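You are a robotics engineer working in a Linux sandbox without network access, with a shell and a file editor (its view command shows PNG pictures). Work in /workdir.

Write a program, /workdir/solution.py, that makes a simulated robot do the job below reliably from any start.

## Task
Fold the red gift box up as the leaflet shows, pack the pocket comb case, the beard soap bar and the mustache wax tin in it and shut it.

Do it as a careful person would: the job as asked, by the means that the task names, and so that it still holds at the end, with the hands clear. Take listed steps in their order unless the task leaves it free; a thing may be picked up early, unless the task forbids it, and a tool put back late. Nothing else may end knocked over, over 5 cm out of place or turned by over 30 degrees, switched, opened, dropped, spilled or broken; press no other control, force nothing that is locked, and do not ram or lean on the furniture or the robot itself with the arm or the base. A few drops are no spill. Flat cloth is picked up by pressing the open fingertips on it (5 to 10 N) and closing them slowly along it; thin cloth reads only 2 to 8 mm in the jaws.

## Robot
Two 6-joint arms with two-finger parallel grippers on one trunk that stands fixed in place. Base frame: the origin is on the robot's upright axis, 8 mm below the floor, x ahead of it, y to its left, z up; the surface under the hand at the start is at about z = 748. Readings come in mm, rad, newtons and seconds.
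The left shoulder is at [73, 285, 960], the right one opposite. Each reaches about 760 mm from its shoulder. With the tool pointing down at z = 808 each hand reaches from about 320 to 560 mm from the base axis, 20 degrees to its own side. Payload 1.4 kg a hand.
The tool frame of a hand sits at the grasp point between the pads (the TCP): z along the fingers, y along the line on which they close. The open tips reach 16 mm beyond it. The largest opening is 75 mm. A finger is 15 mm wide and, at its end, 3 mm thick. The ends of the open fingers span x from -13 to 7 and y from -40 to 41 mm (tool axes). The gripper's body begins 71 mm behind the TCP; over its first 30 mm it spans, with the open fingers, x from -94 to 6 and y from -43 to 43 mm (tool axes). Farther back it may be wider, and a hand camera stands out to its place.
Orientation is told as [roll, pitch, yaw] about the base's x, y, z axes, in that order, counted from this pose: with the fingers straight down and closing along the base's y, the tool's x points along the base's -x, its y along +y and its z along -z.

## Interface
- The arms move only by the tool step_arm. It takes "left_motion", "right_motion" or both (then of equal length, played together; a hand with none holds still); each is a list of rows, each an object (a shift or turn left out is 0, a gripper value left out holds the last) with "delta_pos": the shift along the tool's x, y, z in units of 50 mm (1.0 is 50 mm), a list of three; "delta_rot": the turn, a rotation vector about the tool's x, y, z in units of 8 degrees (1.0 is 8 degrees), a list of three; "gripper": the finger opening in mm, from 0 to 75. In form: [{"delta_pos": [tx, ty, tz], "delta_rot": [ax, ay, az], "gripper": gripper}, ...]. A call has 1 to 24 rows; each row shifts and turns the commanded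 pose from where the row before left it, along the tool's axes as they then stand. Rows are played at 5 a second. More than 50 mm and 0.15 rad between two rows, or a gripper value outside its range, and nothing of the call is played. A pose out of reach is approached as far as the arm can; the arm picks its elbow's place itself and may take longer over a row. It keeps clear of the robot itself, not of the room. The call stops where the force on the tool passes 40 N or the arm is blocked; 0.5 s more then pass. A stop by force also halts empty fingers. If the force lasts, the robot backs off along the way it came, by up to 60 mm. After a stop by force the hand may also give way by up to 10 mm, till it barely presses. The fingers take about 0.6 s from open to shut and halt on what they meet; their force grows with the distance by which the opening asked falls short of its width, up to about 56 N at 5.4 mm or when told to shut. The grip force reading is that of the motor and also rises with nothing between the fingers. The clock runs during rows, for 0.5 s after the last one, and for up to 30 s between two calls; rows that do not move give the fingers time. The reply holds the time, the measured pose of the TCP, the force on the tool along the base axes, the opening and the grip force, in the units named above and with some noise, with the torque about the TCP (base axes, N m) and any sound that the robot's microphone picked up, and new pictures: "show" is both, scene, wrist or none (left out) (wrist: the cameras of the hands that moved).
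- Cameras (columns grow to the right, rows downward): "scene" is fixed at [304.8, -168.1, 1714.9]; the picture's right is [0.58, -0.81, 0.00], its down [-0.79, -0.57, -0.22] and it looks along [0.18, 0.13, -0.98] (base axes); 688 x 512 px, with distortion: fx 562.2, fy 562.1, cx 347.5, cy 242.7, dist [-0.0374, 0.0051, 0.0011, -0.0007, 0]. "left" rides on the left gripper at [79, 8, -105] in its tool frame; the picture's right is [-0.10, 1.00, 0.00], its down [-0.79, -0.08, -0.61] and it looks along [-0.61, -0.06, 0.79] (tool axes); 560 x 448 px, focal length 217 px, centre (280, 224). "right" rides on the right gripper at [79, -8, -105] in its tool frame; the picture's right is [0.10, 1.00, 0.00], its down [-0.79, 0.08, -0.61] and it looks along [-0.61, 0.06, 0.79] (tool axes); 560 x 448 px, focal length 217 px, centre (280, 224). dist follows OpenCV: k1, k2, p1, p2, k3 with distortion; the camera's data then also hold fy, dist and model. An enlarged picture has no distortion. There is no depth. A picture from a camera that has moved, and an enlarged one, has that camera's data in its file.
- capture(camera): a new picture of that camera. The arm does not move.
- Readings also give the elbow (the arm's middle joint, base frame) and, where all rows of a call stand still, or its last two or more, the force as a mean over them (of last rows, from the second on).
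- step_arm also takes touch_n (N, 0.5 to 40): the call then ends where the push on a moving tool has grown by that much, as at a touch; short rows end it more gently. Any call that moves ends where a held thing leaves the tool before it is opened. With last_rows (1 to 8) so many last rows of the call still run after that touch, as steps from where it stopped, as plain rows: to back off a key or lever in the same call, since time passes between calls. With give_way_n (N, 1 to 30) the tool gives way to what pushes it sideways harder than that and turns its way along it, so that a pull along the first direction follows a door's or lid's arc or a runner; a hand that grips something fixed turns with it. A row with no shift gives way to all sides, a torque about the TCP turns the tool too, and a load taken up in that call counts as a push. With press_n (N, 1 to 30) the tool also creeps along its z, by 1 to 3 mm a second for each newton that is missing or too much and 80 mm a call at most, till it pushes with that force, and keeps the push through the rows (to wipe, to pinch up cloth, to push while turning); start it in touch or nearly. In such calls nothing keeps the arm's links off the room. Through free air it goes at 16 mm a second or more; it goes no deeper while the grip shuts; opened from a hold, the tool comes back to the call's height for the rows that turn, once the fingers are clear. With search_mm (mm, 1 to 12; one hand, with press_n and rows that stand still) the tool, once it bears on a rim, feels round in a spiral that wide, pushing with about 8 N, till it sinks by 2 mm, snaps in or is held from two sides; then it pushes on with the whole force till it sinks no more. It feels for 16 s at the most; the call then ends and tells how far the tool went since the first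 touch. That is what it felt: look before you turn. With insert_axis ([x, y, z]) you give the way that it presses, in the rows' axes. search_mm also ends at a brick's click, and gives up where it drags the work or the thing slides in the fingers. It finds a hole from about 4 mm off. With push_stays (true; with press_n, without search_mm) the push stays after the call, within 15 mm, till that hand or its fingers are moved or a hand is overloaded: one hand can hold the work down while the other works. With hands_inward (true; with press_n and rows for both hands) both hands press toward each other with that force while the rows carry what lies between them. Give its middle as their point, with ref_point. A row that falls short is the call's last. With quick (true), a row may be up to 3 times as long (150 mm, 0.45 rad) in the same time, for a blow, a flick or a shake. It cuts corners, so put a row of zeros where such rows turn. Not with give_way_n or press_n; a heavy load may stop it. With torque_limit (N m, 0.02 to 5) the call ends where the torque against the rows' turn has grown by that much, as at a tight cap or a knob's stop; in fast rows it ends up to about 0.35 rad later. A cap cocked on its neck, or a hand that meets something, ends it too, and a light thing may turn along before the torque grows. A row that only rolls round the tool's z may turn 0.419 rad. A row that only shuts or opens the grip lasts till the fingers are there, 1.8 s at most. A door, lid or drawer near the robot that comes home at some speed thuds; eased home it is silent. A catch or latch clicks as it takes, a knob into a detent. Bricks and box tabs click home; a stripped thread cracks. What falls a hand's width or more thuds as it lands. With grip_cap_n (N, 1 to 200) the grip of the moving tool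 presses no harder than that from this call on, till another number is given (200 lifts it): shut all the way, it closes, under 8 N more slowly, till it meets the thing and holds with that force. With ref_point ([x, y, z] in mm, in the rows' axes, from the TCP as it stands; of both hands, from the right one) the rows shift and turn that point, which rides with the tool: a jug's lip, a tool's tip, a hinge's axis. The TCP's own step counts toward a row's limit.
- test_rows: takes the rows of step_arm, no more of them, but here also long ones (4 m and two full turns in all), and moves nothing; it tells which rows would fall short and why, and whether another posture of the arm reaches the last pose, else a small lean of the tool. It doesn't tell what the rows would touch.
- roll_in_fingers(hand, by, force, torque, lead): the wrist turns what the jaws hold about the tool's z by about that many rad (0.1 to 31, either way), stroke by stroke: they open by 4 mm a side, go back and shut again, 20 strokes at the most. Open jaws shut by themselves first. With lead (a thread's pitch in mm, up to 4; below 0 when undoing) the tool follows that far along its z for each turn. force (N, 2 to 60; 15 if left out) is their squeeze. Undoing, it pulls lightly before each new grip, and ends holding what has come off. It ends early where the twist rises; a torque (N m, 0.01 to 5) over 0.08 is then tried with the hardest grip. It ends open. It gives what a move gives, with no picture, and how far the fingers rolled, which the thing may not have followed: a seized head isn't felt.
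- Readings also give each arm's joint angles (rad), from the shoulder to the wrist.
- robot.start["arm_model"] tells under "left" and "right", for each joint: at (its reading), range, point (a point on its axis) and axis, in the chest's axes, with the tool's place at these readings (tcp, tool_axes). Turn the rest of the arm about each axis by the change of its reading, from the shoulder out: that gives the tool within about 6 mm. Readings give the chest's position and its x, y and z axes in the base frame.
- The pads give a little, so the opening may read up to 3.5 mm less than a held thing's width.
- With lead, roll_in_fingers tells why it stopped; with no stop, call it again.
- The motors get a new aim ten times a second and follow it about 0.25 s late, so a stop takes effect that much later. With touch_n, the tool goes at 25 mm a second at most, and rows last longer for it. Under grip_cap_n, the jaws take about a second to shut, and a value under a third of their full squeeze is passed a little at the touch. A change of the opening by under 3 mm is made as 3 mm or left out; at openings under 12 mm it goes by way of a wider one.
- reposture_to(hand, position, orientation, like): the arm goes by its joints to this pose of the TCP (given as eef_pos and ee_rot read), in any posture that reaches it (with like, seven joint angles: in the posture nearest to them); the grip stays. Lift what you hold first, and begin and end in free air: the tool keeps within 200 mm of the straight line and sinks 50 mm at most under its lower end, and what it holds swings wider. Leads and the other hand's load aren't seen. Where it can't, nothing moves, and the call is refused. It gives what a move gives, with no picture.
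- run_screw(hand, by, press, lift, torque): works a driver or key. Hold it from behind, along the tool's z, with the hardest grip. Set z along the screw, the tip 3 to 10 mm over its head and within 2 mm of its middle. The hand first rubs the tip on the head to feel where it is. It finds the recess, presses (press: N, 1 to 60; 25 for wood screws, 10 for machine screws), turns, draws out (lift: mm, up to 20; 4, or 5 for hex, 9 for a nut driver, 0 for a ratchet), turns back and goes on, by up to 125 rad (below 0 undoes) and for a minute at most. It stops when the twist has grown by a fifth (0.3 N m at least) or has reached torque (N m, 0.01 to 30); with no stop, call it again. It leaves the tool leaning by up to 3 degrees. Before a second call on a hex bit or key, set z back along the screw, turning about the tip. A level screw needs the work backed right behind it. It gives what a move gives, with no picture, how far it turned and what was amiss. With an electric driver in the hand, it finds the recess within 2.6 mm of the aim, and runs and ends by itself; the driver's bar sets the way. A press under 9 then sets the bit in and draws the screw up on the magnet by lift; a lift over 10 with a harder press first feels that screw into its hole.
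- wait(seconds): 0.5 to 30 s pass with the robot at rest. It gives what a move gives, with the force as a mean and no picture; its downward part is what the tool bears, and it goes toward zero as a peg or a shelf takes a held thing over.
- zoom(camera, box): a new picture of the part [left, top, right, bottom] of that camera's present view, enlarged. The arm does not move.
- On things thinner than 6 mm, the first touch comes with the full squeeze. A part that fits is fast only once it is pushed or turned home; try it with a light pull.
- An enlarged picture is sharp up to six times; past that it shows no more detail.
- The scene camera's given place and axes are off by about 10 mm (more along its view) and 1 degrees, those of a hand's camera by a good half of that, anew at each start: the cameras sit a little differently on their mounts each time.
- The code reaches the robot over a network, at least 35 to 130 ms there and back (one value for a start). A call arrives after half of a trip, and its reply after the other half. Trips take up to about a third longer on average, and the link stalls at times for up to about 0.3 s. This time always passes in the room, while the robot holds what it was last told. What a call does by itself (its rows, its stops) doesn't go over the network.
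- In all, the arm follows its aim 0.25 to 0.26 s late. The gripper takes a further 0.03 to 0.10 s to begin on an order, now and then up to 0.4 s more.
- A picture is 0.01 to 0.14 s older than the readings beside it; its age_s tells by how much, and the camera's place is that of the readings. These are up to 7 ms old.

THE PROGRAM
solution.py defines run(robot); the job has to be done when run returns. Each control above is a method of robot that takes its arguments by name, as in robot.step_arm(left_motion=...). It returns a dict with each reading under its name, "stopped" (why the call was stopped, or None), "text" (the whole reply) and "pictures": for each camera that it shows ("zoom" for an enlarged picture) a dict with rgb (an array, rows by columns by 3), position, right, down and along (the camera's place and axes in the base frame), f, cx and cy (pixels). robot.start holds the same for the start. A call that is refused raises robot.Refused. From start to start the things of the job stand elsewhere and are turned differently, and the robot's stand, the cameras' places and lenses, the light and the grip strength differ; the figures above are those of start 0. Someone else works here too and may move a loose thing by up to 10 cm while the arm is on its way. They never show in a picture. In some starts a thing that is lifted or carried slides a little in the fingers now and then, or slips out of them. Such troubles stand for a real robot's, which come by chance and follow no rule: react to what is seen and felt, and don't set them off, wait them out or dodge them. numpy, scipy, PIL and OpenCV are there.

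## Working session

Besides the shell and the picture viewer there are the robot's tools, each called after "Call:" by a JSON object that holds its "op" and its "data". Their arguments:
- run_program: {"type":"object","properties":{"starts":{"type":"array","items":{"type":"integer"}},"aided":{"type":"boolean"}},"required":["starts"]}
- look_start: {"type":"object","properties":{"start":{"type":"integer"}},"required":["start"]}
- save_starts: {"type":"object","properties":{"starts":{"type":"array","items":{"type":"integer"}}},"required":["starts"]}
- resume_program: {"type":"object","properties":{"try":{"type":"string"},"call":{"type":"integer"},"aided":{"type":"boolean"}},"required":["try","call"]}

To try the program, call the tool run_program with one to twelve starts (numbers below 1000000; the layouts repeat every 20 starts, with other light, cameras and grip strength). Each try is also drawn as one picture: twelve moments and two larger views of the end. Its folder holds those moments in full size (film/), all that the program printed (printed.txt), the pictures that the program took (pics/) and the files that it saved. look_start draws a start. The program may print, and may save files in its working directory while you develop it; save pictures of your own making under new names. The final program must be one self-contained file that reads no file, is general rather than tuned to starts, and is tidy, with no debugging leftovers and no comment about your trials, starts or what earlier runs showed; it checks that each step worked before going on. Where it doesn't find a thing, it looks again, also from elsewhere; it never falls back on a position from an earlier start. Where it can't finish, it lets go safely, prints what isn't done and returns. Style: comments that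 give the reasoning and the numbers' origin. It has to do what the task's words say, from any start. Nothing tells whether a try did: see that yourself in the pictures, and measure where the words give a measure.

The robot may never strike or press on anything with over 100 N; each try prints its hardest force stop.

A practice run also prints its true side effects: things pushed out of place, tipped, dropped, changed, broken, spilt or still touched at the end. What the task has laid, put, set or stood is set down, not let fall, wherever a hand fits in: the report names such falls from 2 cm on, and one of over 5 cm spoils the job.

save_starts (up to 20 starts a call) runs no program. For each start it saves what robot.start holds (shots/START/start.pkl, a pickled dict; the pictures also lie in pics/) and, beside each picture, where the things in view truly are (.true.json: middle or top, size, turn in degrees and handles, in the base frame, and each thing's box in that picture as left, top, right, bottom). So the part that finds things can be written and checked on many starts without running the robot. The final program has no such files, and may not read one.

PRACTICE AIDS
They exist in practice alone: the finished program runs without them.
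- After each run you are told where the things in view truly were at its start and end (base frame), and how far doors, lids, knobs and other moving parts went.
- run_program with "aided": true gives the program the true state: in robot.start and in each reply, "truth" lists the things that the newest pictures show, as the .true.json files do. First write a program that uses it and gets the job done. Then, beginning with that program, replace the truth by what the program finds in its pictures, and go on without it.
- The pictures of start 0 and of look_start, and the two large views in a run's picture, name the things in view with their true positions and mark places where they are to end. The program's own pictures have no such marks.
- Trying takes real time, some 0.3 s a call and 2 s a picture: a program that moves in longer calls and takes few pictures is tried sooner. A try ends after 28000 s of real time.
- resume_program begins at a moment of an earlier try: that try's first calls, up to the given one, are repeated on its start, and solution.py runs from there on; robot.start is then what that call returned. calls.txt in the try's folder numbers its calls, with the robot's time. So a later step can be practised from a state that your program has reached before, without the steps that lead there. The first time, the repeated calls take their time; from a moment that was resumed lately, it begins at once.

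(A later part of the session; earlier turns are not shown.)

```bash
cd /workdir/src; cat p4b_measure.py p4c_things.py p5_bench.py
```

```text
# ---------------------------------------------------------------------------- measuring the folds

def chart_blank():
    """A map of the blank's panels (1 mm cells, u and v + 300), and points along the edges of each:
    their place, outward normal and panel, and the panel beyond if the edge is a crease."""
    chart, edges = np.full((600, 600), -1, np.int32), []
    for kind, part in enumerate(PANELS.values()):
        cv2.fillPoly(chart, [np.int32(np.add(part.outline, 300))], kind)
    for index, (side, name) in enumerate(SHEETS):
        outline = PANELS[name].outline
        for point, normal in zip(*rim_points(np.array(outline + outline[:1]), 7)):
            beyond = apply(MIRROR[side], point + 2 * normal)
            joined = [i for i, (its_side, other) in enumerate(SHEETS)
                      if (name == PANELS[other].parent or other == PANELS[name].parent)
                      and within(PANELS[other].outline, apply(MIRROR[its_side], beyond)) > 0]
            edges.append((point, normal, index, joined[0] if joined else -1))
    return chart, *map(np.array, zip(*edges))


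CHART, EDGE, EDGE_NORMAL, EDGE_SHEET, EDGE_BEYOND = chart_blank()
KINDS = np.array([list(PANELS).index(name) for _, name in SHEETS])


class Measurement:
    """Fits the model of the box to several views, the scene camera's first.  A state is the box's shift
    and turn, the fold angles, and a shift in pixels for each further view, whose pose is less sure."""

    def __init__(self, views, box):
        self.views, self.box = views, box
        # Table, shadow and the card's own tan cut edges are all much less red than its faces.
        self.redness = [np.maximum(view.rgb[..., 0] - 1.4 * view.rgb[..., 1], 0) for view in views]
        self.votes = []
        for view in views:
            red, green, _ = np.moveaxis(view.rgb[::2, ::2], -1, 0)
            self.votes.append(np.interp(red / (green + 2), (1.5, 2.3), (-1, .6)) * np.interp(red, (35, 70), (0, 1)))

    def frame(self, state):
        return self.box @ level(*state[:2], 0, state[2])

    def poses(self, state):
        return self.frame(state) @ sheet_poses(dict(zip(CREASES, state[3:])))

    def project(self, number, state, points):
        return self.views[number].project(points) + (state[len(state) - 2 * number:][:2] if number else 0)

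    @staticmethod
    def place(poses, sheets, points):
        return np.einsum('nij,nj->ni', poses[sheets, :3, :3], points) + poses[sheets, :3, 3]

    def contours(self, number, state, poses):
        """The points at which the red of a face should end in that view: their panel, place on it,
        pixel and outward normal."""
        to_sheets = inv(poses)[:, :3]
        eye = to_sheets @ self.views[number].T[:, 3]
        inside = eye[:, 2] > 1      # which face of each panel is turned to the camera
        ends = (EDGE_BEYOND < 0) | (inside[EDGE_BEYOND] & ~inside[EDGE_SHEET])
        sheets, normals = EDGE_SHEET[ends], EDGE_NORMAL[ends]
        local = EDGE[ends] + np.outer(inside[sheets], (0, 0, 2))
        points = self.place(poses, sheets, local)
        # Follow each point's line of sight to the plane of every panel.
        start = to_sheets[:, :, :3] @ points.T + to_sheets[:, :, 3:]
        ray = (eye[:, :, None] - start) / norm(points - self.views[number].T[:3, 3], axis=1)
        way = (1 - start[:, 2]) / (ray[:, 2] + 1e-9)
        u, v = np.int32(np.clip(start[:, :2] + way[:, None] * ray[:, :2], -300, 299) + 300).swapaxes(0, 1)
        hidden = (way > 1.5) & (CHART[v, u] == KINDS[:, None]) & (np.arange(len(SHEETS))[:, None] != sheets)
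        pixels, along, out = (self.project(number, state, self.place(poses, sheets, local + offset))
                              for offset in (0, normals @ rz(90).T, normals))
        along, out = along - pixels, out - pixels
        shown = (~hidden.any(0) & (norm(along, axis=1) > .3)
                 & (pixels > 8).all(1) & (pixels < np.subtract(self.redness[number].shape[::-1], 8)).all(1))
        across = unit(along[:, ::-1] * (1, -1))
        across *= np.sign((across * out).sum(1))[:, None]
        return sheets[shown], local[shown], pixels[shown], across[shown]

    def falls(self, number, pixels, normals, reach, spacing):
        """How sharply the red falls off near each pixel (0 to 1), and how far along its normal."""
        steps, span = np.arange(-reach - 2, reach + 2.01, spacing), int(2 / spacing)
        spots = np.float32(pixels[:, None] + normals[:, None] * steps[None, :, None])
        red = cv2.remap(self.redness[number], spots[..., 0], spots[..., 1], cv2.INTER_LINEAR)
        before, after = red[:, :-2 * span], red[:, 2 * span:]
        fall = (before - after) / (before + 20) / (1 + (steps[span:-span] / reach) ** 2)
        around = fall.argmax(1)[:, None] + np.arange(2 * span + 1)
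        slope = np.minimum(np.diff(np.take_along_axis(red, around, 1)), 0) ** 2 + 1e-9
        return fall.max(1), (slope * (steps[around[:, 1:]] - spacing / 2)).sum(1) / slope.sum(1)

    def score(self, state):
        """Red under the model's outline and edges along its contours speak for a state."""
        poses, total = self.poses(state), 0
        corners, ends = np.vstack(list(map(apply, poses, CORNERS))), np.cumsum(list(map(len, CORNERS)))
        for number, votes in enumerate(self.votes):
            mask = np.zeros(votes.shape, np.uint8)
            for outline in np.split(np.int32(np.clip(self.project(number, state, corners), -2000, 2000) * 4), ends[:-1]):
                cv2.fillPoly(mask, [outline], 1, shift=3)
            total += votes[mask > 0].sum() / 30
            _, _, pixels, normals = self.contours(number, state, poses)
            if len(pixels):
                total += (np.minimum(2.5 * self.falls(number, pixels, normals, 4, 1)[0], 1) - .3).sum()
        return total

    def climb(self, state, axes, steps):
        """Walk uphill along those axes of the state, in ever shorter steps."""
        best = self.score(state)
        for step in steps:
            for axis in axes:
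                for sign in 1, -1:
                    while (score := self.score(trial := state + sign * step * axis)) > best:
                        best, state = score, trial
        return state

    def refine(self, state, axes, reach):
        """Least squares between the contours and the edges near them.  Also gives the share of them that fit."""
        poses, matches, count = self.poses(state), [], 0
        for number in range(len(self.views)):
            sheets, local, pixels, normals = self.contours(number, state, poses)
            count += len(pixels)
            if len(pixels):
                fall, offset = self.falls(number, pixels, normals, reach, .5)
                seen, good = pixels + normals * offset[:, None], fall > .2
                matches.append((number, sheets[good], local[good], seen[good], normals[good] / (2 if number else 1)))

        def misfit(trial):
            poses = self.poses(trial)
            return np.concatenate([((self.project(number, trial, self.place(poses, sheets, local)) - seen) * normals).sum(1)
                                   for number, sheets, local, seen, normals in matches] + [(trial - state) / 6])

        trial = state
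        J = np.column_stack([misfit(state + step) - misfit(state - step) for step in axes / 2])
        for _ in range(4):
            miss = misfit(trial)
            trust = 1 / (1 + (4 * miss / reach) ** 2)
            trust[-len(state):] = 1
            trial = trial - np.linalg.solve(J.T * trust @ J, J.T @ (trust * miss)) @ axes
        return trial, (np.abs(miss[:-len(state)]) < 1.2).sum() / max(count, 1)

    def fit(self, folds, expected, locked):
        """The box's pose, its fold angles and the share of its contours that fit.  The search sets out both
        from the last known angles and from the expected ones, and tries each of those creases all round.
        The locked creases, many of them hidden by then, are left as they are."""
        starts = [np.r_[0, 0, 0, [angles[key] for key in CREASES], np.zeros(2 * len(self.views) - 2)]
                  for angles in ([folds, {**folds, **expected}] if expected else [folds])]
        axes = np.eye(len(starts[0]))
        bend = dict(zip(CREASES, axes[3:]))
        free = np.delete(axes, [3 + CREASES.index(key) for key in locked], 0)
        moves = [axes[0], axes[1], axes[2] / 2]
        moves += [bend[key] / lever for key, lever in (('back', 3), ('lid', 2), ('front', 1)) if key not in locked]
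        likely = moves + [bend[key] for key in expected]
        state = max((self.climb(start, likely, (12, 6, 6, 3)) for start in starts), key=self.score)
        for axis in map(bend.get, expected):
            state = max([state] + [state + axis * (angle - state @ axis) for angle in range(-15, 116, 5)], key=self.score)
        state = self.climb(state, moves + list(free[3:]), (3,))
        for reach in 6, 4, 3:
            state, share = self.refine(state, free, reach)
        return self.frame(state), dict(zip(CREASES, state[3:])), share


# ---------------------------------------------------------------------------- finding the things

def white_of(view):
    """The colour of the bare table in a view, which differs from camera to camera."""
    rgb = view.rgb[::4, ::4].reshape(-1, 3)
    grey = rgb[(rgb.max(1) < 1.5 * rgb.min(1)) & (rgb[:, 1] > 75)]
    return np.median(grey, 0) if len(grey) > 100 else np.array([160., 150, 135])


def has_colour(colour, rgb):
    """Where a picture, divided by the table's colour, is tan, green or black."""
    red, green, blue = np.moveaxis(rgb + .03, -1, 0)
    if colour == 'tan':
        return (green > 1.22 * blue) & (red > 1.08 * green) & (red < 1.7 * green) & (green > .25)
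    if colour == 'green':
        return (green > 1.2 * red) & (green > 1.12 * blue)
    return (green < .5) & (red < .5) & (red < 1.55 * green) & (green < 1.25 * red) & (green > .04)


def spot_thing(view, name, z):
    """The few most likely poses of a thing on the level z: patches of its colour, shape and size."""
    thing, xs, ys = THINGS[name], np.arange(60, 810, 3.), np.arange(-690, 690, 3.)
    coloured = np.uint8(has_colour(thing.colour, view.plan(xs, ys, z + .7 * thing.size[2]) / white_of(view)))
    coloured = np.float32(cv2.morphologyEx(coloured, cv2.MORPH_CLOSE, np.ones((3, 3))))
    matches = []
    for yaw in range(0, 1 if thing.round else 180, 10):
        shape = np.zeros((49, 49), 'f')
        cv2.fillPoly(shape, [np.int32(np.round((thing_outline(name) @ rz(yaw).T)[:, :2] / 3 + 24))], 1)
        margin = cv2.dilate(shape, np.ones((9, 9))) - cv2.dilate(shape, np.ones((3, 3)))
        matches.append(cv2.matchTemplate(coloured, shape / shape.sum() - margin / margin.sum(), cv2.TM_CCORR))
    match, guesses = np.max(matches, 0), []
    while match.max() > .45 and len(guesses) < 3:
        i, j = cv2.minMaxLoc(match)[3]
        guesses.append(level(xs[i + 24], ys[j + 24], z, 10 * np.argmax([m[j, i] for m in matches])))
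        cv2.circle(match, (i, j), 15, 0, -1)
    return guesses


def fit_thing(view, name, guess):
    """The pose near a guess in which the thing's top has its colour and its silhouette covers most of that
    colour, or None if it is not there.  Its sides may be too dark to tell."""
    thing, foot = THINGS[name], thing_outline(name)
    top = foot + (0, 0, thing.size[2])
    whole, rgb = np.vstack([foot, top]), view.rgb / white_of(view)
    brush = np.ones((int(7 * view.focal / apart(view.T, guess)[0]) | 1,) * 2)       # 7 mm, to paint out the print
    coloured = cv2.morphologyEx(np.uint8(has_colour(thing.colour, rgb)), cv2.MORPH_CLOSE, brush) > 0
    # Its golden print tells the tin from a deep shadow or a part of the robot.
    gold = has_colour('tan', rgb) & coloured & (thing.colour == 'black')

    def cover(T, points):
        hull = cv2.convexHull(np.int32(np.clip(view.project(apply(T, points)), -2000, 2000) * 8))
        return cv2.fillConvexPoly(np.zeros(gold.shape, np.uint8), hull, 1, shift=3) > 0

    def score(T):
        face = cover(T, top)
        return coloured[cover(T, whole)].sum() - 2 * (~coloured[face]).sum() + 4 * gold[face].sum()

    place = guess
    for step in 4, 2, 1, .4:
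        moves = [level(*(sign * step * axis)) for axis in np.eye(4)[[0, 1] if thing.round else [0, 1, 3]] for sign in (1, -1)]
        while score(trial := max((place @ move for move in moves), key=score)) > score(place):
            place = trial
    face, inside = cover(place, top), cover(place, whole)
    around = (cv2.dilate(np.uint8(inside), brush, iterations=3) > 0) & ~inside
    if not face.any() or not around.any() or coloured[face].mean() < .75 or coloured[around].mean() > .45:
        return None
    return place if thing.colour != 'black' or gold[face].mean() > .015 else None


# ---------------------------------------------------------------------------- moving and looking

class Bench(Rig):
    """The robot at its table: motions in the box's frame, and what the cameras tell of the box."""

    # (fingertip, facing) for the calibration: four high views, then the postures used in folding.
    SURVEY = [((150, 0, 150), (270, 8, 0)), ((140, 20, 140), (330, 15)), ((150, -30, 140), (225, 15, 320)),
              ((140, 30, 130), (20, 20, 0)), ((150, 80, 75), (270, 22, 290)), ((110, 60, 75), (270, 60, 352)),
              ((120, 30, 70), (245, 60, 335)), ((90, 20, 65), (300, 45, 330)), ((90, -60, 60), (0, 25, 350)),
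              ((90, 30, 60), (0, 45, 330)), ((170, 0, 60), (0, 42)), ((120, 30, 60), (0, 32, 300)),
              ((120, 20, 60), (270, 36, 290)), ((190, 10, 60), (270, 8, 320))]
    # From here a hand camera sees the whole box past the fingers, and the scene camera sees it too.
    LOOKOUT = aim((265, -70, 175), facing(345, 50), jaws=0)
    INWARD = aim((50, 110, 1010), facing(345))      # high above the trunk, from the base's origin

    def __init__(self, robot):
        super().__init__(robot)
        self.cameras = robot.start['pictures']
        self.scene = self.cameras['scene']
        self.scene_fix = np.eye(4)      # corrects the given pose of the scene camera
        self.box = level(385, 0, 740, -90)      # nominal, until the blank has been found
        self.folds = {crease(side, name): 0. for side in HANDS for name in PANELS if name != 'base'}
        self.locked = set()             # the creases that cannot move any more
        self.leaflet = self.table = None
        self.folding = False            # from then on the box stays square before the robot
        self.way_out = {}               # of the hand that holds the box

    def world(self, hand, target, frame=None):
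        frame = (self.box if frame is None else frame) @ MIRROR[hand]
        return Aim(frame @ target.pose @ SWAP_FINGERS[hand], frame[:3, :3] @ target.force, target.jaws)

    def own(self, hand, T, jaws=None):
        """A pose of the fingertips in the base frame, as an aim of that hand."""
        return Aim(inv(self.box @ MIRROR[hand]) @ T @ SWAP_FINGERS[hand], np.zeros(3), jaws)

    def here(self, hand):
        arm = self.arms[hand]
        return self.own(hand, arm.tip(arm.goal.q))

    def go(self, hand, *aims, other=(), step=25, turn=.12, exact=False, **options):
        """Move along straight lines, at step mm and turn rad a row; the other hand may move too.
        exact is for motions that end in free air, where the hand can be made to arrive."""
        plans = {hand: aims, OTHER[hand]: other} if other else {hand: aims}
        before = {h: self.arms[h].q for h in plans}
        self.play({h: self.arms[h].line([self.world(h, a) for a in plans[h]], step, turn) for h in plans}, **options)
        if exact:
            free = [h for h in plans if not self.arms[h].goal.force.any()]
            for h in free:
                self.arms[h].learn(before[h])
            self.settle(free)

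    def swing(self, targets, frame=None, **options):
        self.play({hand: self.arms[hand].arc(self.world(hand, target, frame).pose, target.jaws)
                   for hand, target in targets.items()}, **options)

    @staticmethod
    def gate(target):
        """Beside the box and above the things, where the hand has room to turn."""
        u, v, z = target.pose[:3, 3]
        return beside(target, max(225 - u, 15), min(0, 20 - v / 2), max(105 - z, 10))

    def enter(self, hand, target):
        self.swing({hand: self.gate(target)})
        self.go(hand, beside(target))

    def leave(self, hand):
        here = self.here(hand)
        path = [here] + self.way_out.pop(hand, [])
        self.go(hand, *path, self.gate(path[-1]))

    def withdraw(self):
        """Both hands to the lookouts.  The holder goes last, or a bent flap would fling the box away."""
        nominal = level(385, 0, self.box[2, 3], -90)
        for hand in sorted(HANDS, key=lambda h: h in self.way_out):
            u, _, z = self.here(hand).pose[:3, 3]
            if self.folding and (u < 220 or z < 100):
                self.leave(hand)
            elif z < 70:
                self.go(hand, beside(self.here(hand), z=75 - z))
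        self.swing(dict.fromkeys(HANDS, self.LOOKOUT), nominal, grip_cap_n=200)

    def park(self):
        """Both hands high up beside their shoulders, out of the scene camera's view of the table."""
        self.swing(dict.fromkeys(HANDS, aim((470, 0, 0), facing(270), jaws=0)), level(215, 0, 985, -90))

    def scene_view(self, point=None, radius=None):
        """An enlarged picture by the scene camera round a point, or of all that it sees.
        The camera may stand beside the robot; the arm on that side then swings inward for the picture."""
        height, width = self.scene['rgb'].shape[:2]
        window, camera = [0, 0, width, height], self.scene_fix @ camera_pose(self.scene)
        grid = np.array([(x, y, 0) for x in np.linspace(-1, 1, 7) for y in np.linspace(-1, 1, 7)])
        spots = (450, 0, self.box[2, 3]) + grid * (200, 400, 0)
        if point is not None:
            window, spots = self.window(self.scene, camera, point, radius), point + grid * radius / 2
        arm = self.arms['left' if camera[1, 3] > 0 else 'right']
        inward = self.world(arm.hand, self.INWARD, level(0, 0, 0, -90)).pose
        path = [arm.goal]
        if arm.hides(arm.q, camera, spots) > arm.hides(arm.solve(inward), camera, spots) + .15:
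            path += arm.arc(inward, None)
            self.play({arm.hand: path})
        picture = self.call('zoom', camera='scene', box=window)['pictures']['zoom']
        if path[1:]:
            self.play({arm.hand: path[::-1]})
        return View(picture, self.scene_fix @ camera_pose(picture))

    def hand_view(self, hand, point, radius):
        arm = self.arms[hand]
        window = self.window(self.cameras[hand], arm.tip() @ arm.mount, point, radius)
        picture = self.call('zoom', camera=hand, box=window)['pictures']['zoom']
        fix = arm.tip() @ arm.mount @ inv(arm.reading @ TIP @ arm.nominal_mount)
        return View(picture, fix @ camera_pose(picture))

    @staticmethod
    def window(picture, T, point, radius):
        size = np.array(picture['rgb'].shape[1::-1])
        x, y, z = apply(inv(T), point)
        z = max(z, 1)
        half = size * min(.5, picture['f'] * radius / z / size[1])
        centre = np.clip(picture['f'] * np.array([x, y]) / z + (picture['cx'], picture['cy']), half, size - half)
        return [int(n) for n in (*(centre - half), *(centre + half))]

    def find_blank(self):
        """Locate the flat blank.  It lies level, which corrects the scene camera's tilt as well."""
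        for _ in range(3):
            guess = spot_blank(self.scene_view(), self.box[2, 3])
            if guess is not None:
                view = self.scene_view(apply(guess, (0, 60, 0)), 265)
                camera = view.T
                if locate_camera(view, guess) is not None:
                    return camera @ inv(view.T) @ guess
            self.withdraw()
            self.park()
        raise Failure('the flat box cannot be found')

    def calibrate(self):
        self.park()
        for attempt in range(3):
            seen = self.find_blank()
            self.box = level(*seen[:3, 3], yaw_of(seen))
            self.scene_fix = self.box @ inv(seen) @ self.scene_fix
            frame = level(360, .6 * apply(self.box, (0, 50, 0))[1] + 20 * attempt, self.box[2, 3], -90)
            fits = [Calibration(arm, self.box) for arm in self.arms.values()]
            for number, (point, posture) in enumerate(self.SURVEY):
                before = {hand: arm.q for hand, arm in self.arms.items()}
                self.swing(dict.fromkeys(HANDS, aim(point, facing(*posture), jaws=75)), frame)
                for hand, arm in self.arms.items():
                    arm.learn(before[hand])
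                pictures = self.play(dict.fromkeys(HANDS, []), show='wrist')['pictures']
                for fit in fits:
                    fit.add(pictures[fit.arm.hand])
                    if number == 3:     # a first estimate, before the hands go low
                        fit.rough([40, 40, 30, 30, 20, 20, 14, 10, 7, 5, 3, 2, 2])
            for fit in fits:
                fit.rough([10, 7, 5, 3, 2, 2])
            agreed = all([fit.fine() for fit in fits])
            self.park()
            if agreed and apart(self.find_blank(), self.box)[0] < 8:    # nobody has moved the blank
                break
        else:
            raise Failure('the arms cannot be calibrated')
        # So far all is in the scene camera's frame; the shoulders know better where the robot is.
        centring = shift(*np.mean([a.chain.points[0] - apply(a.base, a.chain.points[0]) for a in self.arms.values()], 0))
        self.box, self.scene_fix = centring @ self.box, centring @ self.scene_fix
        for arm in self.arms.values():
            arm.base = centring @ arm.base
        view = self.scene_view()
        self.leaflet, self.table = find_leaflet(view, self.box), find_table(view, self.box)

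    def inspect(self, expected):
        """Measure the box's pose and folds from the lookouts; expected holds the folds that should have changed."""
        for radius in 240, 340:
            middle = apply(self.box, (0, 60 if expected.get('back', self.folds['back']) < 60 else 0, 40))
            views = [self.scene_view(middle, radius)] + [self.hand_view(h, middle + (0, 0, 40), radius) for h in HANDS]
            self.box, self.folds, self.share = Measurement(views, self.box).fit(self.folds, expected, self.locked)
            if self.share > .55:
                return
        raise Failure('the box cannot be made out any more')

    def find(self, name):
        """Where a thing lies now, by the scene camera or else by a hand camera from several places."""
        z = self.box[2, 3]
        self.park()
        for guess in spot_thing(self.scene_view(), name, z):
            if (place := fit_thing(self.scene_view(guess[:3, 3], 110), name, guess)) is not None:
                return place
        for hand in sorted(HANDS, key=lambda h: h != THINGS[name].hand):
            for u, v, camera in (400, 0, 270), (280, 0, 350), (300, 120, 290), (130, 0, 270):
                self.swing({hand: aim((u, v, 245), facing(camera), jaws=75)}, level(290, 0, z, -90))
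                for guess in spot_thing(self.hand_view(hand, self.box[:3, 3], np.inf), name, z):
                    if (place := fit_thing(self.hand_view(hand, guess[:3, 3], 130), name, guess)) is not None:
                        return place
            self.park()
        raise Failure(f'the {name} cannot be found')
```

```bash
cd /workdir/src; cat p6_fold.py
```

```text
# ---------------------------------------------------------------------------- folding

class Folder(Bench):
    """The single folds.  Each begins with both hands clear; `hand` folds and the other one holds."""

    def angle(self, hand, name):
        return self.folds[crease(hand, name)]

    def hold_flat(self, hand, point, R, force, jaws=0, clear=(0, 0, 28)):
        """Press card that lies on the table.  The hand lands gently before it bears down."""
        spot = aim((*point, 3), R, jaws=jaws)
        self.enter(hand, beside(spot, *clear))
        self.way_out[hand] = [beside(spot, *clear)]
        self.go(hand, beside(spot, z=25), beside(spot, z=7), step=12, exact=True)
        self.bear_down(hand, spot, force)
        return spot._replace(force=np.array([0., 0, -force]))

    def hold_side(self, hand, force):
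        """Two spread fingertips on the flat side flap keep the box from turning."""
        self.hold_flat(hand, (178, 0), facing(0, 35), force, 70, clear=(20, -8, 30))

    def hold_middle(self, hand):
        return self.hold_flat(hand, (28, 0), facing(0, 42), 20, 52)

    def hold_base(self, hand):
        return self.hold_flat(hand, (36, -7), facing(9, 28, 342), 12, clear=(26, -7, 72))

    def hold_wall(self, hand, force, v=-10, u=70, rock=20):
        """Lay the shut fingers across the top of a finished side wall."""
        spot = aim((u, v, 60), abreast(72, rock), jaws=0)
        if self.here(hand).pose[0, 3] > 200:
            self.enter(hand, beside(spot, 40, 0, 30))
        self.go(hand, beside(spot, 40, 0, 30), beside(spot, z=8), exact=True)
        self.way_out[hand] = [beside(spot, z=10), beside(spot, 60, -15 - v / 2, 24)]
        self.bear_down(hand, spot, force)

    def hold_any_side(self, hand):
        if self.angle(hand, 'outer') > 60:
            self.hold_wall(hand, 10)
        else:
            self.hold_side(hand, 12)

    def bear_down(self, hand, spot, force):
        self.go(hand, *[spot._replace(force=np.array([0, 0, -3.]))] * 3, step=3)
        if self.arms[hand].error()[2] < -7:
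            raise Trouble('the holding hand has missed the box')
        self.go(hand, spot._replace(force=np.array([0., 0, -force])))

    def pop(self, hand, holder, edge, radius, rock, strokes):
        """Lift a flap off the table.  Nothing gets under flat card, so a pad is pushed against its
        cut edge and carries it up by friction, on an arc about the crease.  The very tip soon loses
        the edge, but leaves it a few millimetres up, where the next stroke has a lasting hold.
        Each stroke is (push, angles on the arc, seconds held)."""
        def pad(out, up, push=0, down=0):
            return aim((edge[0] + out, edge[1], up), abreast(6, rock, -4), (-push, 0, -down), 50, (6, -25, 0))

        def brace(push):    # the holder leans against the push, so that its soft joints stay put
            return holder._replace(force=holder.force - (.7 * push, 0, 0))

        self.enter(hand, pad(8, 40))
        for push, angles, seconds in strokes:
            self.go(hand, pad(4, 6), step=15, exact=True)
            # Land 3 mm outside the edge and slide in; the table's friction takes 2.4 N of the push.
            self.go(hand, pad(3, 0, 0, 1), pad(3, 0, 0, 2.5), *[pad(3, 0, 0, 4)] * 2, *[pad(0, 0, 6.4, 4)] * 2,
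                    pad(0, 0, push, 4), other=[holder] * 7 + [brace(4)] * 3 + [brace(push)], step=2)
            arc = [cos_sin(angle) for angle in angles]
            self.go(hand, *[pad(radius * (c - 1), radius * s, push * c, .8 * push * s) for c, s in arc], step=11)
            self.wait(seconds)
            c, s = arc[-1]
            self.go(hand, pad(radius * (c - 1), .8 * radius * s), pad(10, .7 * radius * s), pad(10, 25), other=[holder])
        self.go(hand, beside(pad(12, 60), 15))

    def pop_ear(self, hand, wall):
        """A long wall is too stiff to be lifted by friction, so its ear is bent up to serve as a handle."""
        strokes = [(5, (10, 20, 40), 3), (4, (20, 40, 60), 6)]
        self.pop(hand, self.hold_middle(OTHER[hand]), (137.4, {'back': 76, 'front': -84}[wall]), 51.4, 11,
                 strokes[int(self.angle(hand, wall + '_ear') > 12):])

    def raise_wall(self, hand, wall):
        """Swing a long wall up by that handle, far enough for a finger to get behind it."""
        self.hold_middle(OTHER[hand])
        ear, away = wall + '_ear', {'back': 1, 'front': -1}[wall]
        start, bent = max(0, self.angle(hand, wall)), max(35, self.angle(hand, ear))
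        top, force = {'back': (84, 5.5), 'front': (76, 3)}[wall]        # the back wall carries the lid

        def grip(angle, ear_angle=60, out=28, jaws=None, lift=0):
            # The hand turns only half as far as the wall; the ear pivots between the pads.
            on_ear = aim((86 + out, away * 94, 1), abreast(90, 0, away * angle / 2 + 6), spot=(0, 0, -12)).pose
            return Aim(panel(ear, **{wall: angle, ear: ear_angle}) @ on_ear, lift * hinge(wall, angle)[:3, 2], jaws)

        self.enter(hand, grip(start, bent, 82, 26))
        self.go(hand, grip(start, bent, 68), exact=True)
        self.go(hand, grip(start, bent + 12, 34, 20), step=8, exact=True)
        self.go(hand, *[grip(start, bent + 12, jaws=0)] * 9, grip_cap_n=12)
        self.go(hand, grip(start), *[grip(angle, lift=force) for angle in np.linspace(start, top, 9)], step=8)
        self.wait(8)
        self.go(hand, grip(top - 10), grip(top - 20), *[grip(top - 20, jaws=24)] * 3, grip(top - 24, out=70), step=10)

    def flatten_ear(self, hand, wall):
        """Undo the handle, or it would prop the wall up.  Close to the wall's crease, which is as easily undone."""
        self.hold_side(OTHER[hand], 12)
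        ear, away = wall + '_ear', {'back': 1, 'front': -1}[wall]
        start = self.angle(hand, ear) + 15

        def finger(angle):
            T = panel(ear, **{wall: self.angle(hand, wall), ear: angle})
            return aim(apply(T, (124, away * 76, 4)), facing(0, 15, 0), jaws=0, spot=(3, 0, 0))

        self.enter(hand, beside(finger(start), z=50))
        self.go(hand, finger(start), step=12, exact=True)
        self.go(hand, *map(finger, np.linspace(start, -4, 6)), step=5)
        self.wait(4)
        self.go(hand, finger(20), beside(finger(20), z=50))

    def stand_back(self, hand):
        """From behind, push the back wall right over until its ears bear on the side flaps."""
        self.hold_side(OTHER[hand], 22)
        start = min(self.angle(hand, 'back'), 70)

        def finger(angle, push=0, rock=0):
            c, s = cos_sin(angle)
            # Below the lid, or its crease would give.  Till the wall is upright the finger's thick part
            # does the pushing, and it has to pass under the wing, so the tip stays lower still.
            height = max(23, 49 * s - 4 * c - np.interp(angle, (95, 120), (11, 0)))
            R = abreast(np.interp(angle, (95, 125, 150), (69, 50, 40)), rock)
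            return aim((71, 56 + 49 * c + 4 * s, height), R, (0, -push * s, push * c), 0, (3, 0, 0))

        self.enter(hand, aim((185, 100, 45), abreast(55, 8), jaws=0))
        self.go(hand, beside(finger(start), 78, 10), beside(finger(start), 0, 10))
        self.go(hand, *[finger(a, np.interp(a, (60, 100, 138, 156), (1, 1.5, 2, 7)))
                        for a in np.linspace(start, 156, 15)], step=12)
        self.wait(10)
        back = [finger(a, rock=np.interp(a, (80, 130), (-14, 0))) for a in (145, 130, 115, 100, 85)]
        self.go(hand, *back, beside(back[-1], 85), aim((230, 45, 110), abreast(60, 10)), step=15)

    def stand_front(self, hand):
        self.hold_side(OTHER[hand], 22)
        start, flip = min(self.angle(hand, 'front'), 70), np.diag([1., -1, 1])
        R = rz(270) @ flip @ abreast(15, 32) @ flip

        def finger(angle, push=0, gap=0):
            (c, s), (c_low, s_low) = cos_sin(angle), cos_sin(max(angle, 70))
            # The tip hangs 12 mm past the wall's edge.
            point = (62, -56 - 57.4 * c + 12 * c_low - 4 * s_low - gap, 57.4 * s - 12 * s_low - 4 * c_low)
            return aim(point, R, (0, push * s, push * c), 0)

        self.enter(hand, beside(finger(start, gap=22), z=38))
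        self.go(hand, finger(start, gap=22), finger(start, gap=10), step=15, exact=True)
        self.go(hand, *[finger(a, np.interp(a, (138, 156), (2.5, 7))) for a in np.linspace(start + 2, 156, 13)], step=8)
        self.wait(10)
        self.go(hand, *map(finger, (140, 125, 110, 95, 80)), aim((80, -90, 100), R), step=10)

    def fold_back_ear(self, hand):
        """One stroke near the ear's end, ever lower on it, so that the wall is not levered open."""
        self.hold_side(OTHER[hand], 15)
        start, top = min(self.angle(hand, 'back_ear') - 5, 40), 158
        wall = min(self.angle(hand, 'back'), 90)
        postures = np.array([(265, 55, 355), (258, 56, 346), (244, 58, 333), (220, 58, 315)])

        def finger(angle, gap=0, push=1, farthest=None):
            point = [np.interp(farthest or angle, (0, 90, top), track) for track in ((125, 128, 130), (77, 74, 68))]
            R = facing(*[np.interp(angle, (-22, 40, 95, top), column) for column in postures.T])
            return against('back_ear', dict(back=wall, back_ear=angle), point, R, gap, push)

        self.enter(hand, beside(finger(start, 9), 45, 0, 20))
        self.go(hand, beside(finger(start, 9), 30), finger(start, 9), step=12, exact=True)
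        self.go(hand, *map(finger, np.linspace(start, 90, 7)[1:]), step=10)
        self.go(hand, *map(finger, np.linspace(90, top, 5)[1:]), step=10)
        self.wait(7)
        rest = sprung_back(top)
        off = finger(rest, 12, 0, top)
        self.go(hand, *[finger(top + part * (rest - top), 2 * part, 0, top) for part in (.25, .5, .75, 1)],
                off, beside(off, 60, 0, 20), step=10)

    def fold_front_ear(self, hand):
        """Shut fingers start the ear; then they open, and the second one backs the wall meanwhile."""
        self.hold_side(OTHER[hand], 15)
        start, top = min(self.angle(hand, 'front_ear') - 5, 40), 156

        def touch(angle, R, gap, push):
            point = np.interp(angle, (0, top), (126, 129)), np.interp(angle, (0, top), (-72, -68))
            return against('front_ear', dict(front=92, front_ear=angle), point, R, gap,
                           push * np.interp(angle, (100, 140), (1, .3)), FINGER * (1, -1, 1))

        def shut(angle, gap=0):
            R = facing(np.interp(angle, (40, 95), (349, 354)), 45, np.interp(angle, (-22, 95), (330, 340)))
            return touch(angle, R, gap, 1)

        def spread(angle, gap=0):
            camera = np.interp(angle, (40, 90), (352, 360))
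            one = touch(angle, facing(camera, 44, camera + np.interp(angle, (100, 125), (0, 3))), gap, 1)
            to_wall = one.pose[1, 3] + 57 + np.interp(angle, (100, 130), (5, 0))
            jaws = 50 if angle < 100 else min(50, to_wall)
            return Aim(one.pose @ shift(0, jaws / 2, 0), one.force, jaws)

        self.enter(hand, beside(shut(start, 9), 45, 0, 25))
        self.go(hand, beside(shut(start, 9), 30, 0, 3), shut(start, 9), step=12, exact=True)
        self.go(hand, *map(shut, np.linspace(start, 95, 7)[1:]), step=10)
        self.go(hand, shut(75, 3), shut(55, 3), shut(42, 8), *[spread(42, 8)] * 3, step=10)
        self.go(hand, *map(spread, (60, 80, 100)), step=10)
        self.go(hand, *map(spread, np.linspace(100, top, 7)[1:]), step=4)
        self.wait(7)
        rest = sprung_back(top)
        off = spread(rest, 12)
        self.go(hand, *[spread(top + part * (rest - top), 2 * part) for part in (.25, .5, .75, 1)],
                off, beside(off, 60, 0, 20), step=6)

    def pop_side(self, hand):
        strokes = [(6, (10, 20, 40), 3), (4, (20, 40, 60, 80), 7)]
        self.pop(hand, self.hold_base(OTHER[hand]), (206.8, -15), 58, 32, strokes[int(self.side_lift(hand) > 12):])

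    def side_lift(self, hand):
        return sum(self.angle(hand, name) for name in ('outer', 'top', 'inner'))

    def raise_side(self, hand):
        """The back of the inner finger pushes the raised end inward until the outer wall stands."""
        self.hold_base(OTHER[hand])
        jaws = 70

        def finger(outer, top, inner, push=0, gap=0):
            T, total = panel('inner', outer=outer, top=top, inner=inner), outer + top + inner
            if total < 80:      # on the cut edge, 12 mm above the tip; later the tip on the face
                point, spot = apply(T, (206.8, -5, 0)), (0, jaws / 2 + 5, -12)
            else:
                point, spot = apply(T, (195, -5, -2)), (0, jaws / 2 + 1.5, -1)
            return aim(point + (gap, 0, 0), abreast(np.interp(total, (32, 100, 140), (8, 25, 35)), 33),
                       push * T[:3, 2], jaws, spot)

        self.enter(hand, beside(finger(0, 8, 24, gap=20), z=25))
        self.go(hand, finger(0, 8, 24, gap=10), step=12, exact=True)
        shapes = [(0, 8, 24), (0, 12, 33), (0, 15, 45)] + [(outer, 18, 52) for outer in (8, 20, 35, 50, 65, 78, 87)]
        self.go(hand, *[finger(*shape, push=1.5) for shape in shapes], step=8)
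        self.wait(6)
        self.go(hand, finger(75, 14, 42), finger(60, 10, 32), finger(50, 8, 28, gap=8), finger(45, 8, 28, gap=25), step=10)

    def crease_ridge(self, hand):
        """The side wall has two creases 5 mm apart.  The stiffer one gives only when the ridge is
        pressed hard from above, and without it the tabs cannot reach their slots."""
        self.hold_any_side(OTHER[hand])

        def finger(outer, top, inner, inward=0, down=0, gap=0):
            point = apply(panel('inner', outer=outer, top=top, inner=inner), (175, -10, -1))
            return aim(point + (gap, 0, 0), abreast(76, 10), (-inward, 0, -down), 0, (3, -2, 0))

        self.enter(hand, finger(46, 8, 33, gap=25))
        self.go(hand, finger(46, 8, 33, gap=10), exact=True)
        self.go(hand, *[finger(outer, 8, 33, .6) for outer in (46, 60, 70, 80, 88)], step=6)
        self.go(hand, finger(90, 15, 50, 1.5, 1.5), finger(90, 20, 70, 1.5, 3), step=4)
        for force in (10, 15, 20, 25):
            if self.arms[hand].error()[2] < -18:
                raise Trouble('the finger has slipped off the ridge')
            self.go(hand, *[finger(90, 20, 70, 3, force)] * 2, step=4)
        self.wait(6)
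        self.go(hand, finger(90, 20, 70, 1, 2), *[finger(outer, 20, 40) for outer in (88, 70, 50)],
                finger(50, 20, 30, gap=20), step=6)

    def roll_side(self, hand):
        """Pinch the inner wall down over the ears, then draw it down until its tabs click home."""
        self.hold_any_side(OTHER[hand])

        def rear(outer, gap=0):
            point = apply(panel('outer', outer=outer), (122.3, -5, 0)) + (gap, 0, 0)
            return aim(point, abreast(np.interp(outer, (50, 90), (55, 40)), 33), (-(gap == 0), 0, 0), 66, (4, -33, 0))

        def pinch(top, inner, down_inside, up_outside):
            a = apply(panel('inner', outer=89, top=top, inner=inner), (151 + down_inside, -5, 0))
            b = apply(panel('outer', outer=89), (88.3 + up_outside, -5, 0))
            R = abreast(np.degrees(np.arctan2(a[2] - b[2], b[0] - a[0])), 33)
            return aim((a + b) / 2, R, (-1, 0, -.7), min(75, norm(b - a)), (4, 0, 0))

        def astride(z, lean, width, jaws=None, down=0):
            return aim((89.5, -5, z), abreast(lean, 33), (0, 0, -down), width if jaws is None else jaws, (0, -width / 2, 0))

        self.enter(hand, beside(rear(48, 35), z=25))
        self.go(hand, rear(48, 10), step=15, exact=True)
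        self.go(hand, *map(rear, (50, 60, 70, 80, 89)), step=6)
        for shape in (55, 40, 40, 34), (68, 48, 40, 32), (80, 56, 40, 28), (86, 62, 42, 22):
            self.go(hand, *[pinch(*shape)] * 3, step=3, turn=.05)
        self.go(hand, astride(19, 0, 30), astride(18, -4, 25), step=3, turn=.05)
        for width in (20, 15, 10):      # the tabs scrape over the base here, so the grip is capped
            self.go(hand, *[astride(18, -4, width)] * 3, step=2, turn=.05, grip_cap_n=18)
        self.go(hand, *[astride(18, -4, 6, 0)] * 4, *[astride(18, 0, 6, 0)] * 2)
        self.go(hand, *[astride(18, 0, 6, 0)] * 5, grip_cap_n=3)
        for z in (11, 6):
            self.go(hand, *[astride(z, 0, 6, 0, 7)] * 4, step=.7)
        self.go(hand, astride(12, 0, 6, 0), *[astride(12, 0, 6, 20)] * 4)
        self.go(hand, astride(85, 0, 6, 20), grip_cap_n=200)
        self.hold_wall(hand, 15)        # a press on the ridge seats tabs that have not clicked yet

    def fold_wing(self, hand):
        """The other hand steadies the upright lid by the tuck flap, which is still flat."""
        holder, start, top = OTHER[hand], min(self.angle(hand, 'wing'), 45), 158
        lid = dict(back=90, lid=0)

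        def steady(u, z, jaws=None, down=0):
            return aim((u, 55, z), facing(0, 24), (0, 0, -down), jaws)

        def finger(angle, gap=0):
            R = facing(np.interp(angle, (0, 155), (360, 348)), 50, np.interp(angle, (0, 155), (362, 330)))
            return against('wing', dict(lid, wing=angle), (119, 188), R, gap, 1)

        self.swing({holder: steady(150, 215, 50), hand: beside(finger(start, 15), 70, 0, 20)})
        self.go(holder, steady(70, 205), steady(10, 203), other=[finger(start, 12)], exact=True)
        self.way_out[holder] = [steady(10, 203, 40)] * 3 + [steady(70, 205), steady(150, 215)]
        self.go(holder, *[steady(10, 203, 0)] * 5, steady(10, 203, 0, 4))
        for angles in np.linspace(start, 50, 3), (70, 95), (115, 135, top):
            self.go(hand, *map(finger, angles), step=8)
        self.wait(7)
        rest = sprung_back(top)
        self.go(hand, *[finger(top + part * (rest - top), 2 * part) for part in (.25, .5, .75, 1)], finger(rest, 15), step=8)

    def fold_tuck(self, hand):
        """A push would bend the lid instead, so the nearly shut jaws twist the flap like a wrench.
        Once it is bent over, a finger can press it on from above."""
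        self.hold_wall(OTHER[hand], 10, v=-30)
        top = 132

        def wrench(angle, up=10, jaws=4, lid=0):
            R = abreast(90, 0, np.interp(angle, (20, 80), (65, 90)))
            return Aim(panel('tuck', back=90, lid=lid, tuck=angle - lid) @ pose(R, (0, 223.7 + up, 1)), np.zeros(3), jaws)

        def finger(angle, gap=0, down=2, farthest=None):
            R = rx(np.interp(farthest or angle, (60, 150), (5, 20))) @ facing(0, 25)
            return against('tuck', dict(back=90, tuck=angle), (0, 264.7), R, gap)._replace(force=np.array([0., 0, -down]))

        if self.angle(hand, 'tuck') < 40:
            self.swing({hand: beside(wrench(0, 75, 40), 140, -30)})
            self.go(hand, wrench(0, 68, 40), wrench(0, 10, 40), exact=True)
            self.go(hand, *[wrench(0)] * 3, *[wrench(a, lid=-a / 9) for a in (15, 30, 45, 60, 75, 86)])
            self.wait(7)
            self.go(hand, wrench(70, lid=-4), wrench(58), wrench(58, jaws=30), wrench(58, 75, 30),
                    beside(wrench(58, 75, 0), 0, 10, 25))
        else:
            self.enter(hand, finger(55, 25, 0))
        self.go(hand, finger(55, 25, 0), finger(55, 10, 0), exact=True)
        for angles in (55, 70, 85), (100, 115, top):
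            self.go(hand, *map(finger, angles), step=8)
        self.wait(8)
        rest = sprung_back(top)
        self.go(hand, *[finger(a, 0, 0, top) for a in np.linspace(top, rest, 5)[1:]], finger(rest, 25, 0, top), step=8)

    @staticmethod
    def on_lid(angle, gap=0, forward=0, down=0):
        R = rx(np.interp(angle, (0, 45, 90), (-6, 0, 5))) @ facing(0, np.interp(angle, (0, 60), (45, 30)))
        return against('lid', dict(back=90, lid=angle), (-5, 202), R, gap)._replace(force=np.array([0., -forward, -down]))

    def lower_lid(self, hand):
        """Bring the lid down until the tuck flap nearly meets the front wall; it springs back half way."""
        start = min(self.angle(hand, 'lid'), 30)
        self.hold_wall(OTHER[hand], 14, v=-42, u=73, rock=18)
        self.enter(hand, beside(self.on_lid(start, 8), z=50))
        self.go(hand, self.on_lid(start, 8), exact=True)
        self.go(hand, *[self.on_lid(a, 0, 2, 1) for a in np.linspace(start, 38, 4)], self.on_lid(50, 0, 1, 1), step=8)
        self.wait(6)
        self.go(hand, self.on_lid(40), self.on_lid(30), step=8)
        self.leave(OTHER[hand])     # it is in the wing's way; from here on the push is downward and holds the box
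        self.go(hand, *[self.on_lid(a, down=1) for a in (42, 54, 65, 75, 83)], step=8)
        self.wait(8)
        self.go(hand, *map(self.on_lid, (70, 60, 50)), self.on_lid(50, 30), step=8)

    def tuck_in(self, hand):
        """The flap's end passes inside the front wall only while it is bent by more than 103 degrees.
        One hand stands behind the box; the other pinches flap and lid and leads both down."""
        lid, tuck, steerer = self.angle(hand, 'lid'), self.angle(hand, 'tuck'), OTHER[hand]

        def stop(gap, z=20, push=0):
            return aim((-8, 67 + gap, z), rx(-10) @ facing(0, 36), (0, -push, 0), 0)

        def pinch(lid, tuck, gap=0, along=32):
            a = apply(panel('tuck', back=90, lid=lid, tuck=tuck), (5, 223.7 + along, -gap))
            b = apply(panel('lid', back=90, lid=lid), (5, 193.7, -gap))
            R = rx(np.degrees(np.arctan2(b[2] - a[2], b[1] - a[1]))) @ facing(0, 38)
            return aim((a + b) / 2, R, (0, 0, 0) if gap else (0, 1, -.5), min(75, norm(b - a)))

        over = pinch(lid, tuck, 14)
        self.enter(hand, stop(12, 110))
        self.go(hand, stop(8, 40), stop(4), step=15, exact=True)
        self.enter(steerer, beside(over, 40, 0, 40))
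        self.go(steerer, over, exact=True)
        self.go(hand, stop(0), step=3)
        for shapes in [(lid, tuck), (52, 85)], [(54, 100), (55, 112)], [(62, 113)], [(68, 112)], [(73, 106, 0, 29)]:
            self.go(steerer, *[pinch(*shape) for shape in shapes], other=[stop(0, push=1)], step=3, turn=.05)
        off = pinch(73, 100, 3, 29)
        self.go(steerer, off, off._replace(jaws=60), other=[stop(0, push=1), stop(0)], step=4)
        self.go(steerer, beside(off, 0, -15, 40)._replace(jaws=60), other=[stop(10), stop(15, 108)])

    def press_lid(self, hand):
        self.enter(hand, self.on_lid(70, 25))
        self.go(hand, self.on_lid(72, 4), exact=True)
        self.go(hand, *[self.on_lid(a, down=force) for a, force in ((75, 1), (80, 2), (85, 3), (90, 3), (90, 6))], step=3)
        self.wait(8)
        self.go(hand, self.on_lid(90), self.on_lid(90, 60), step=8)
```

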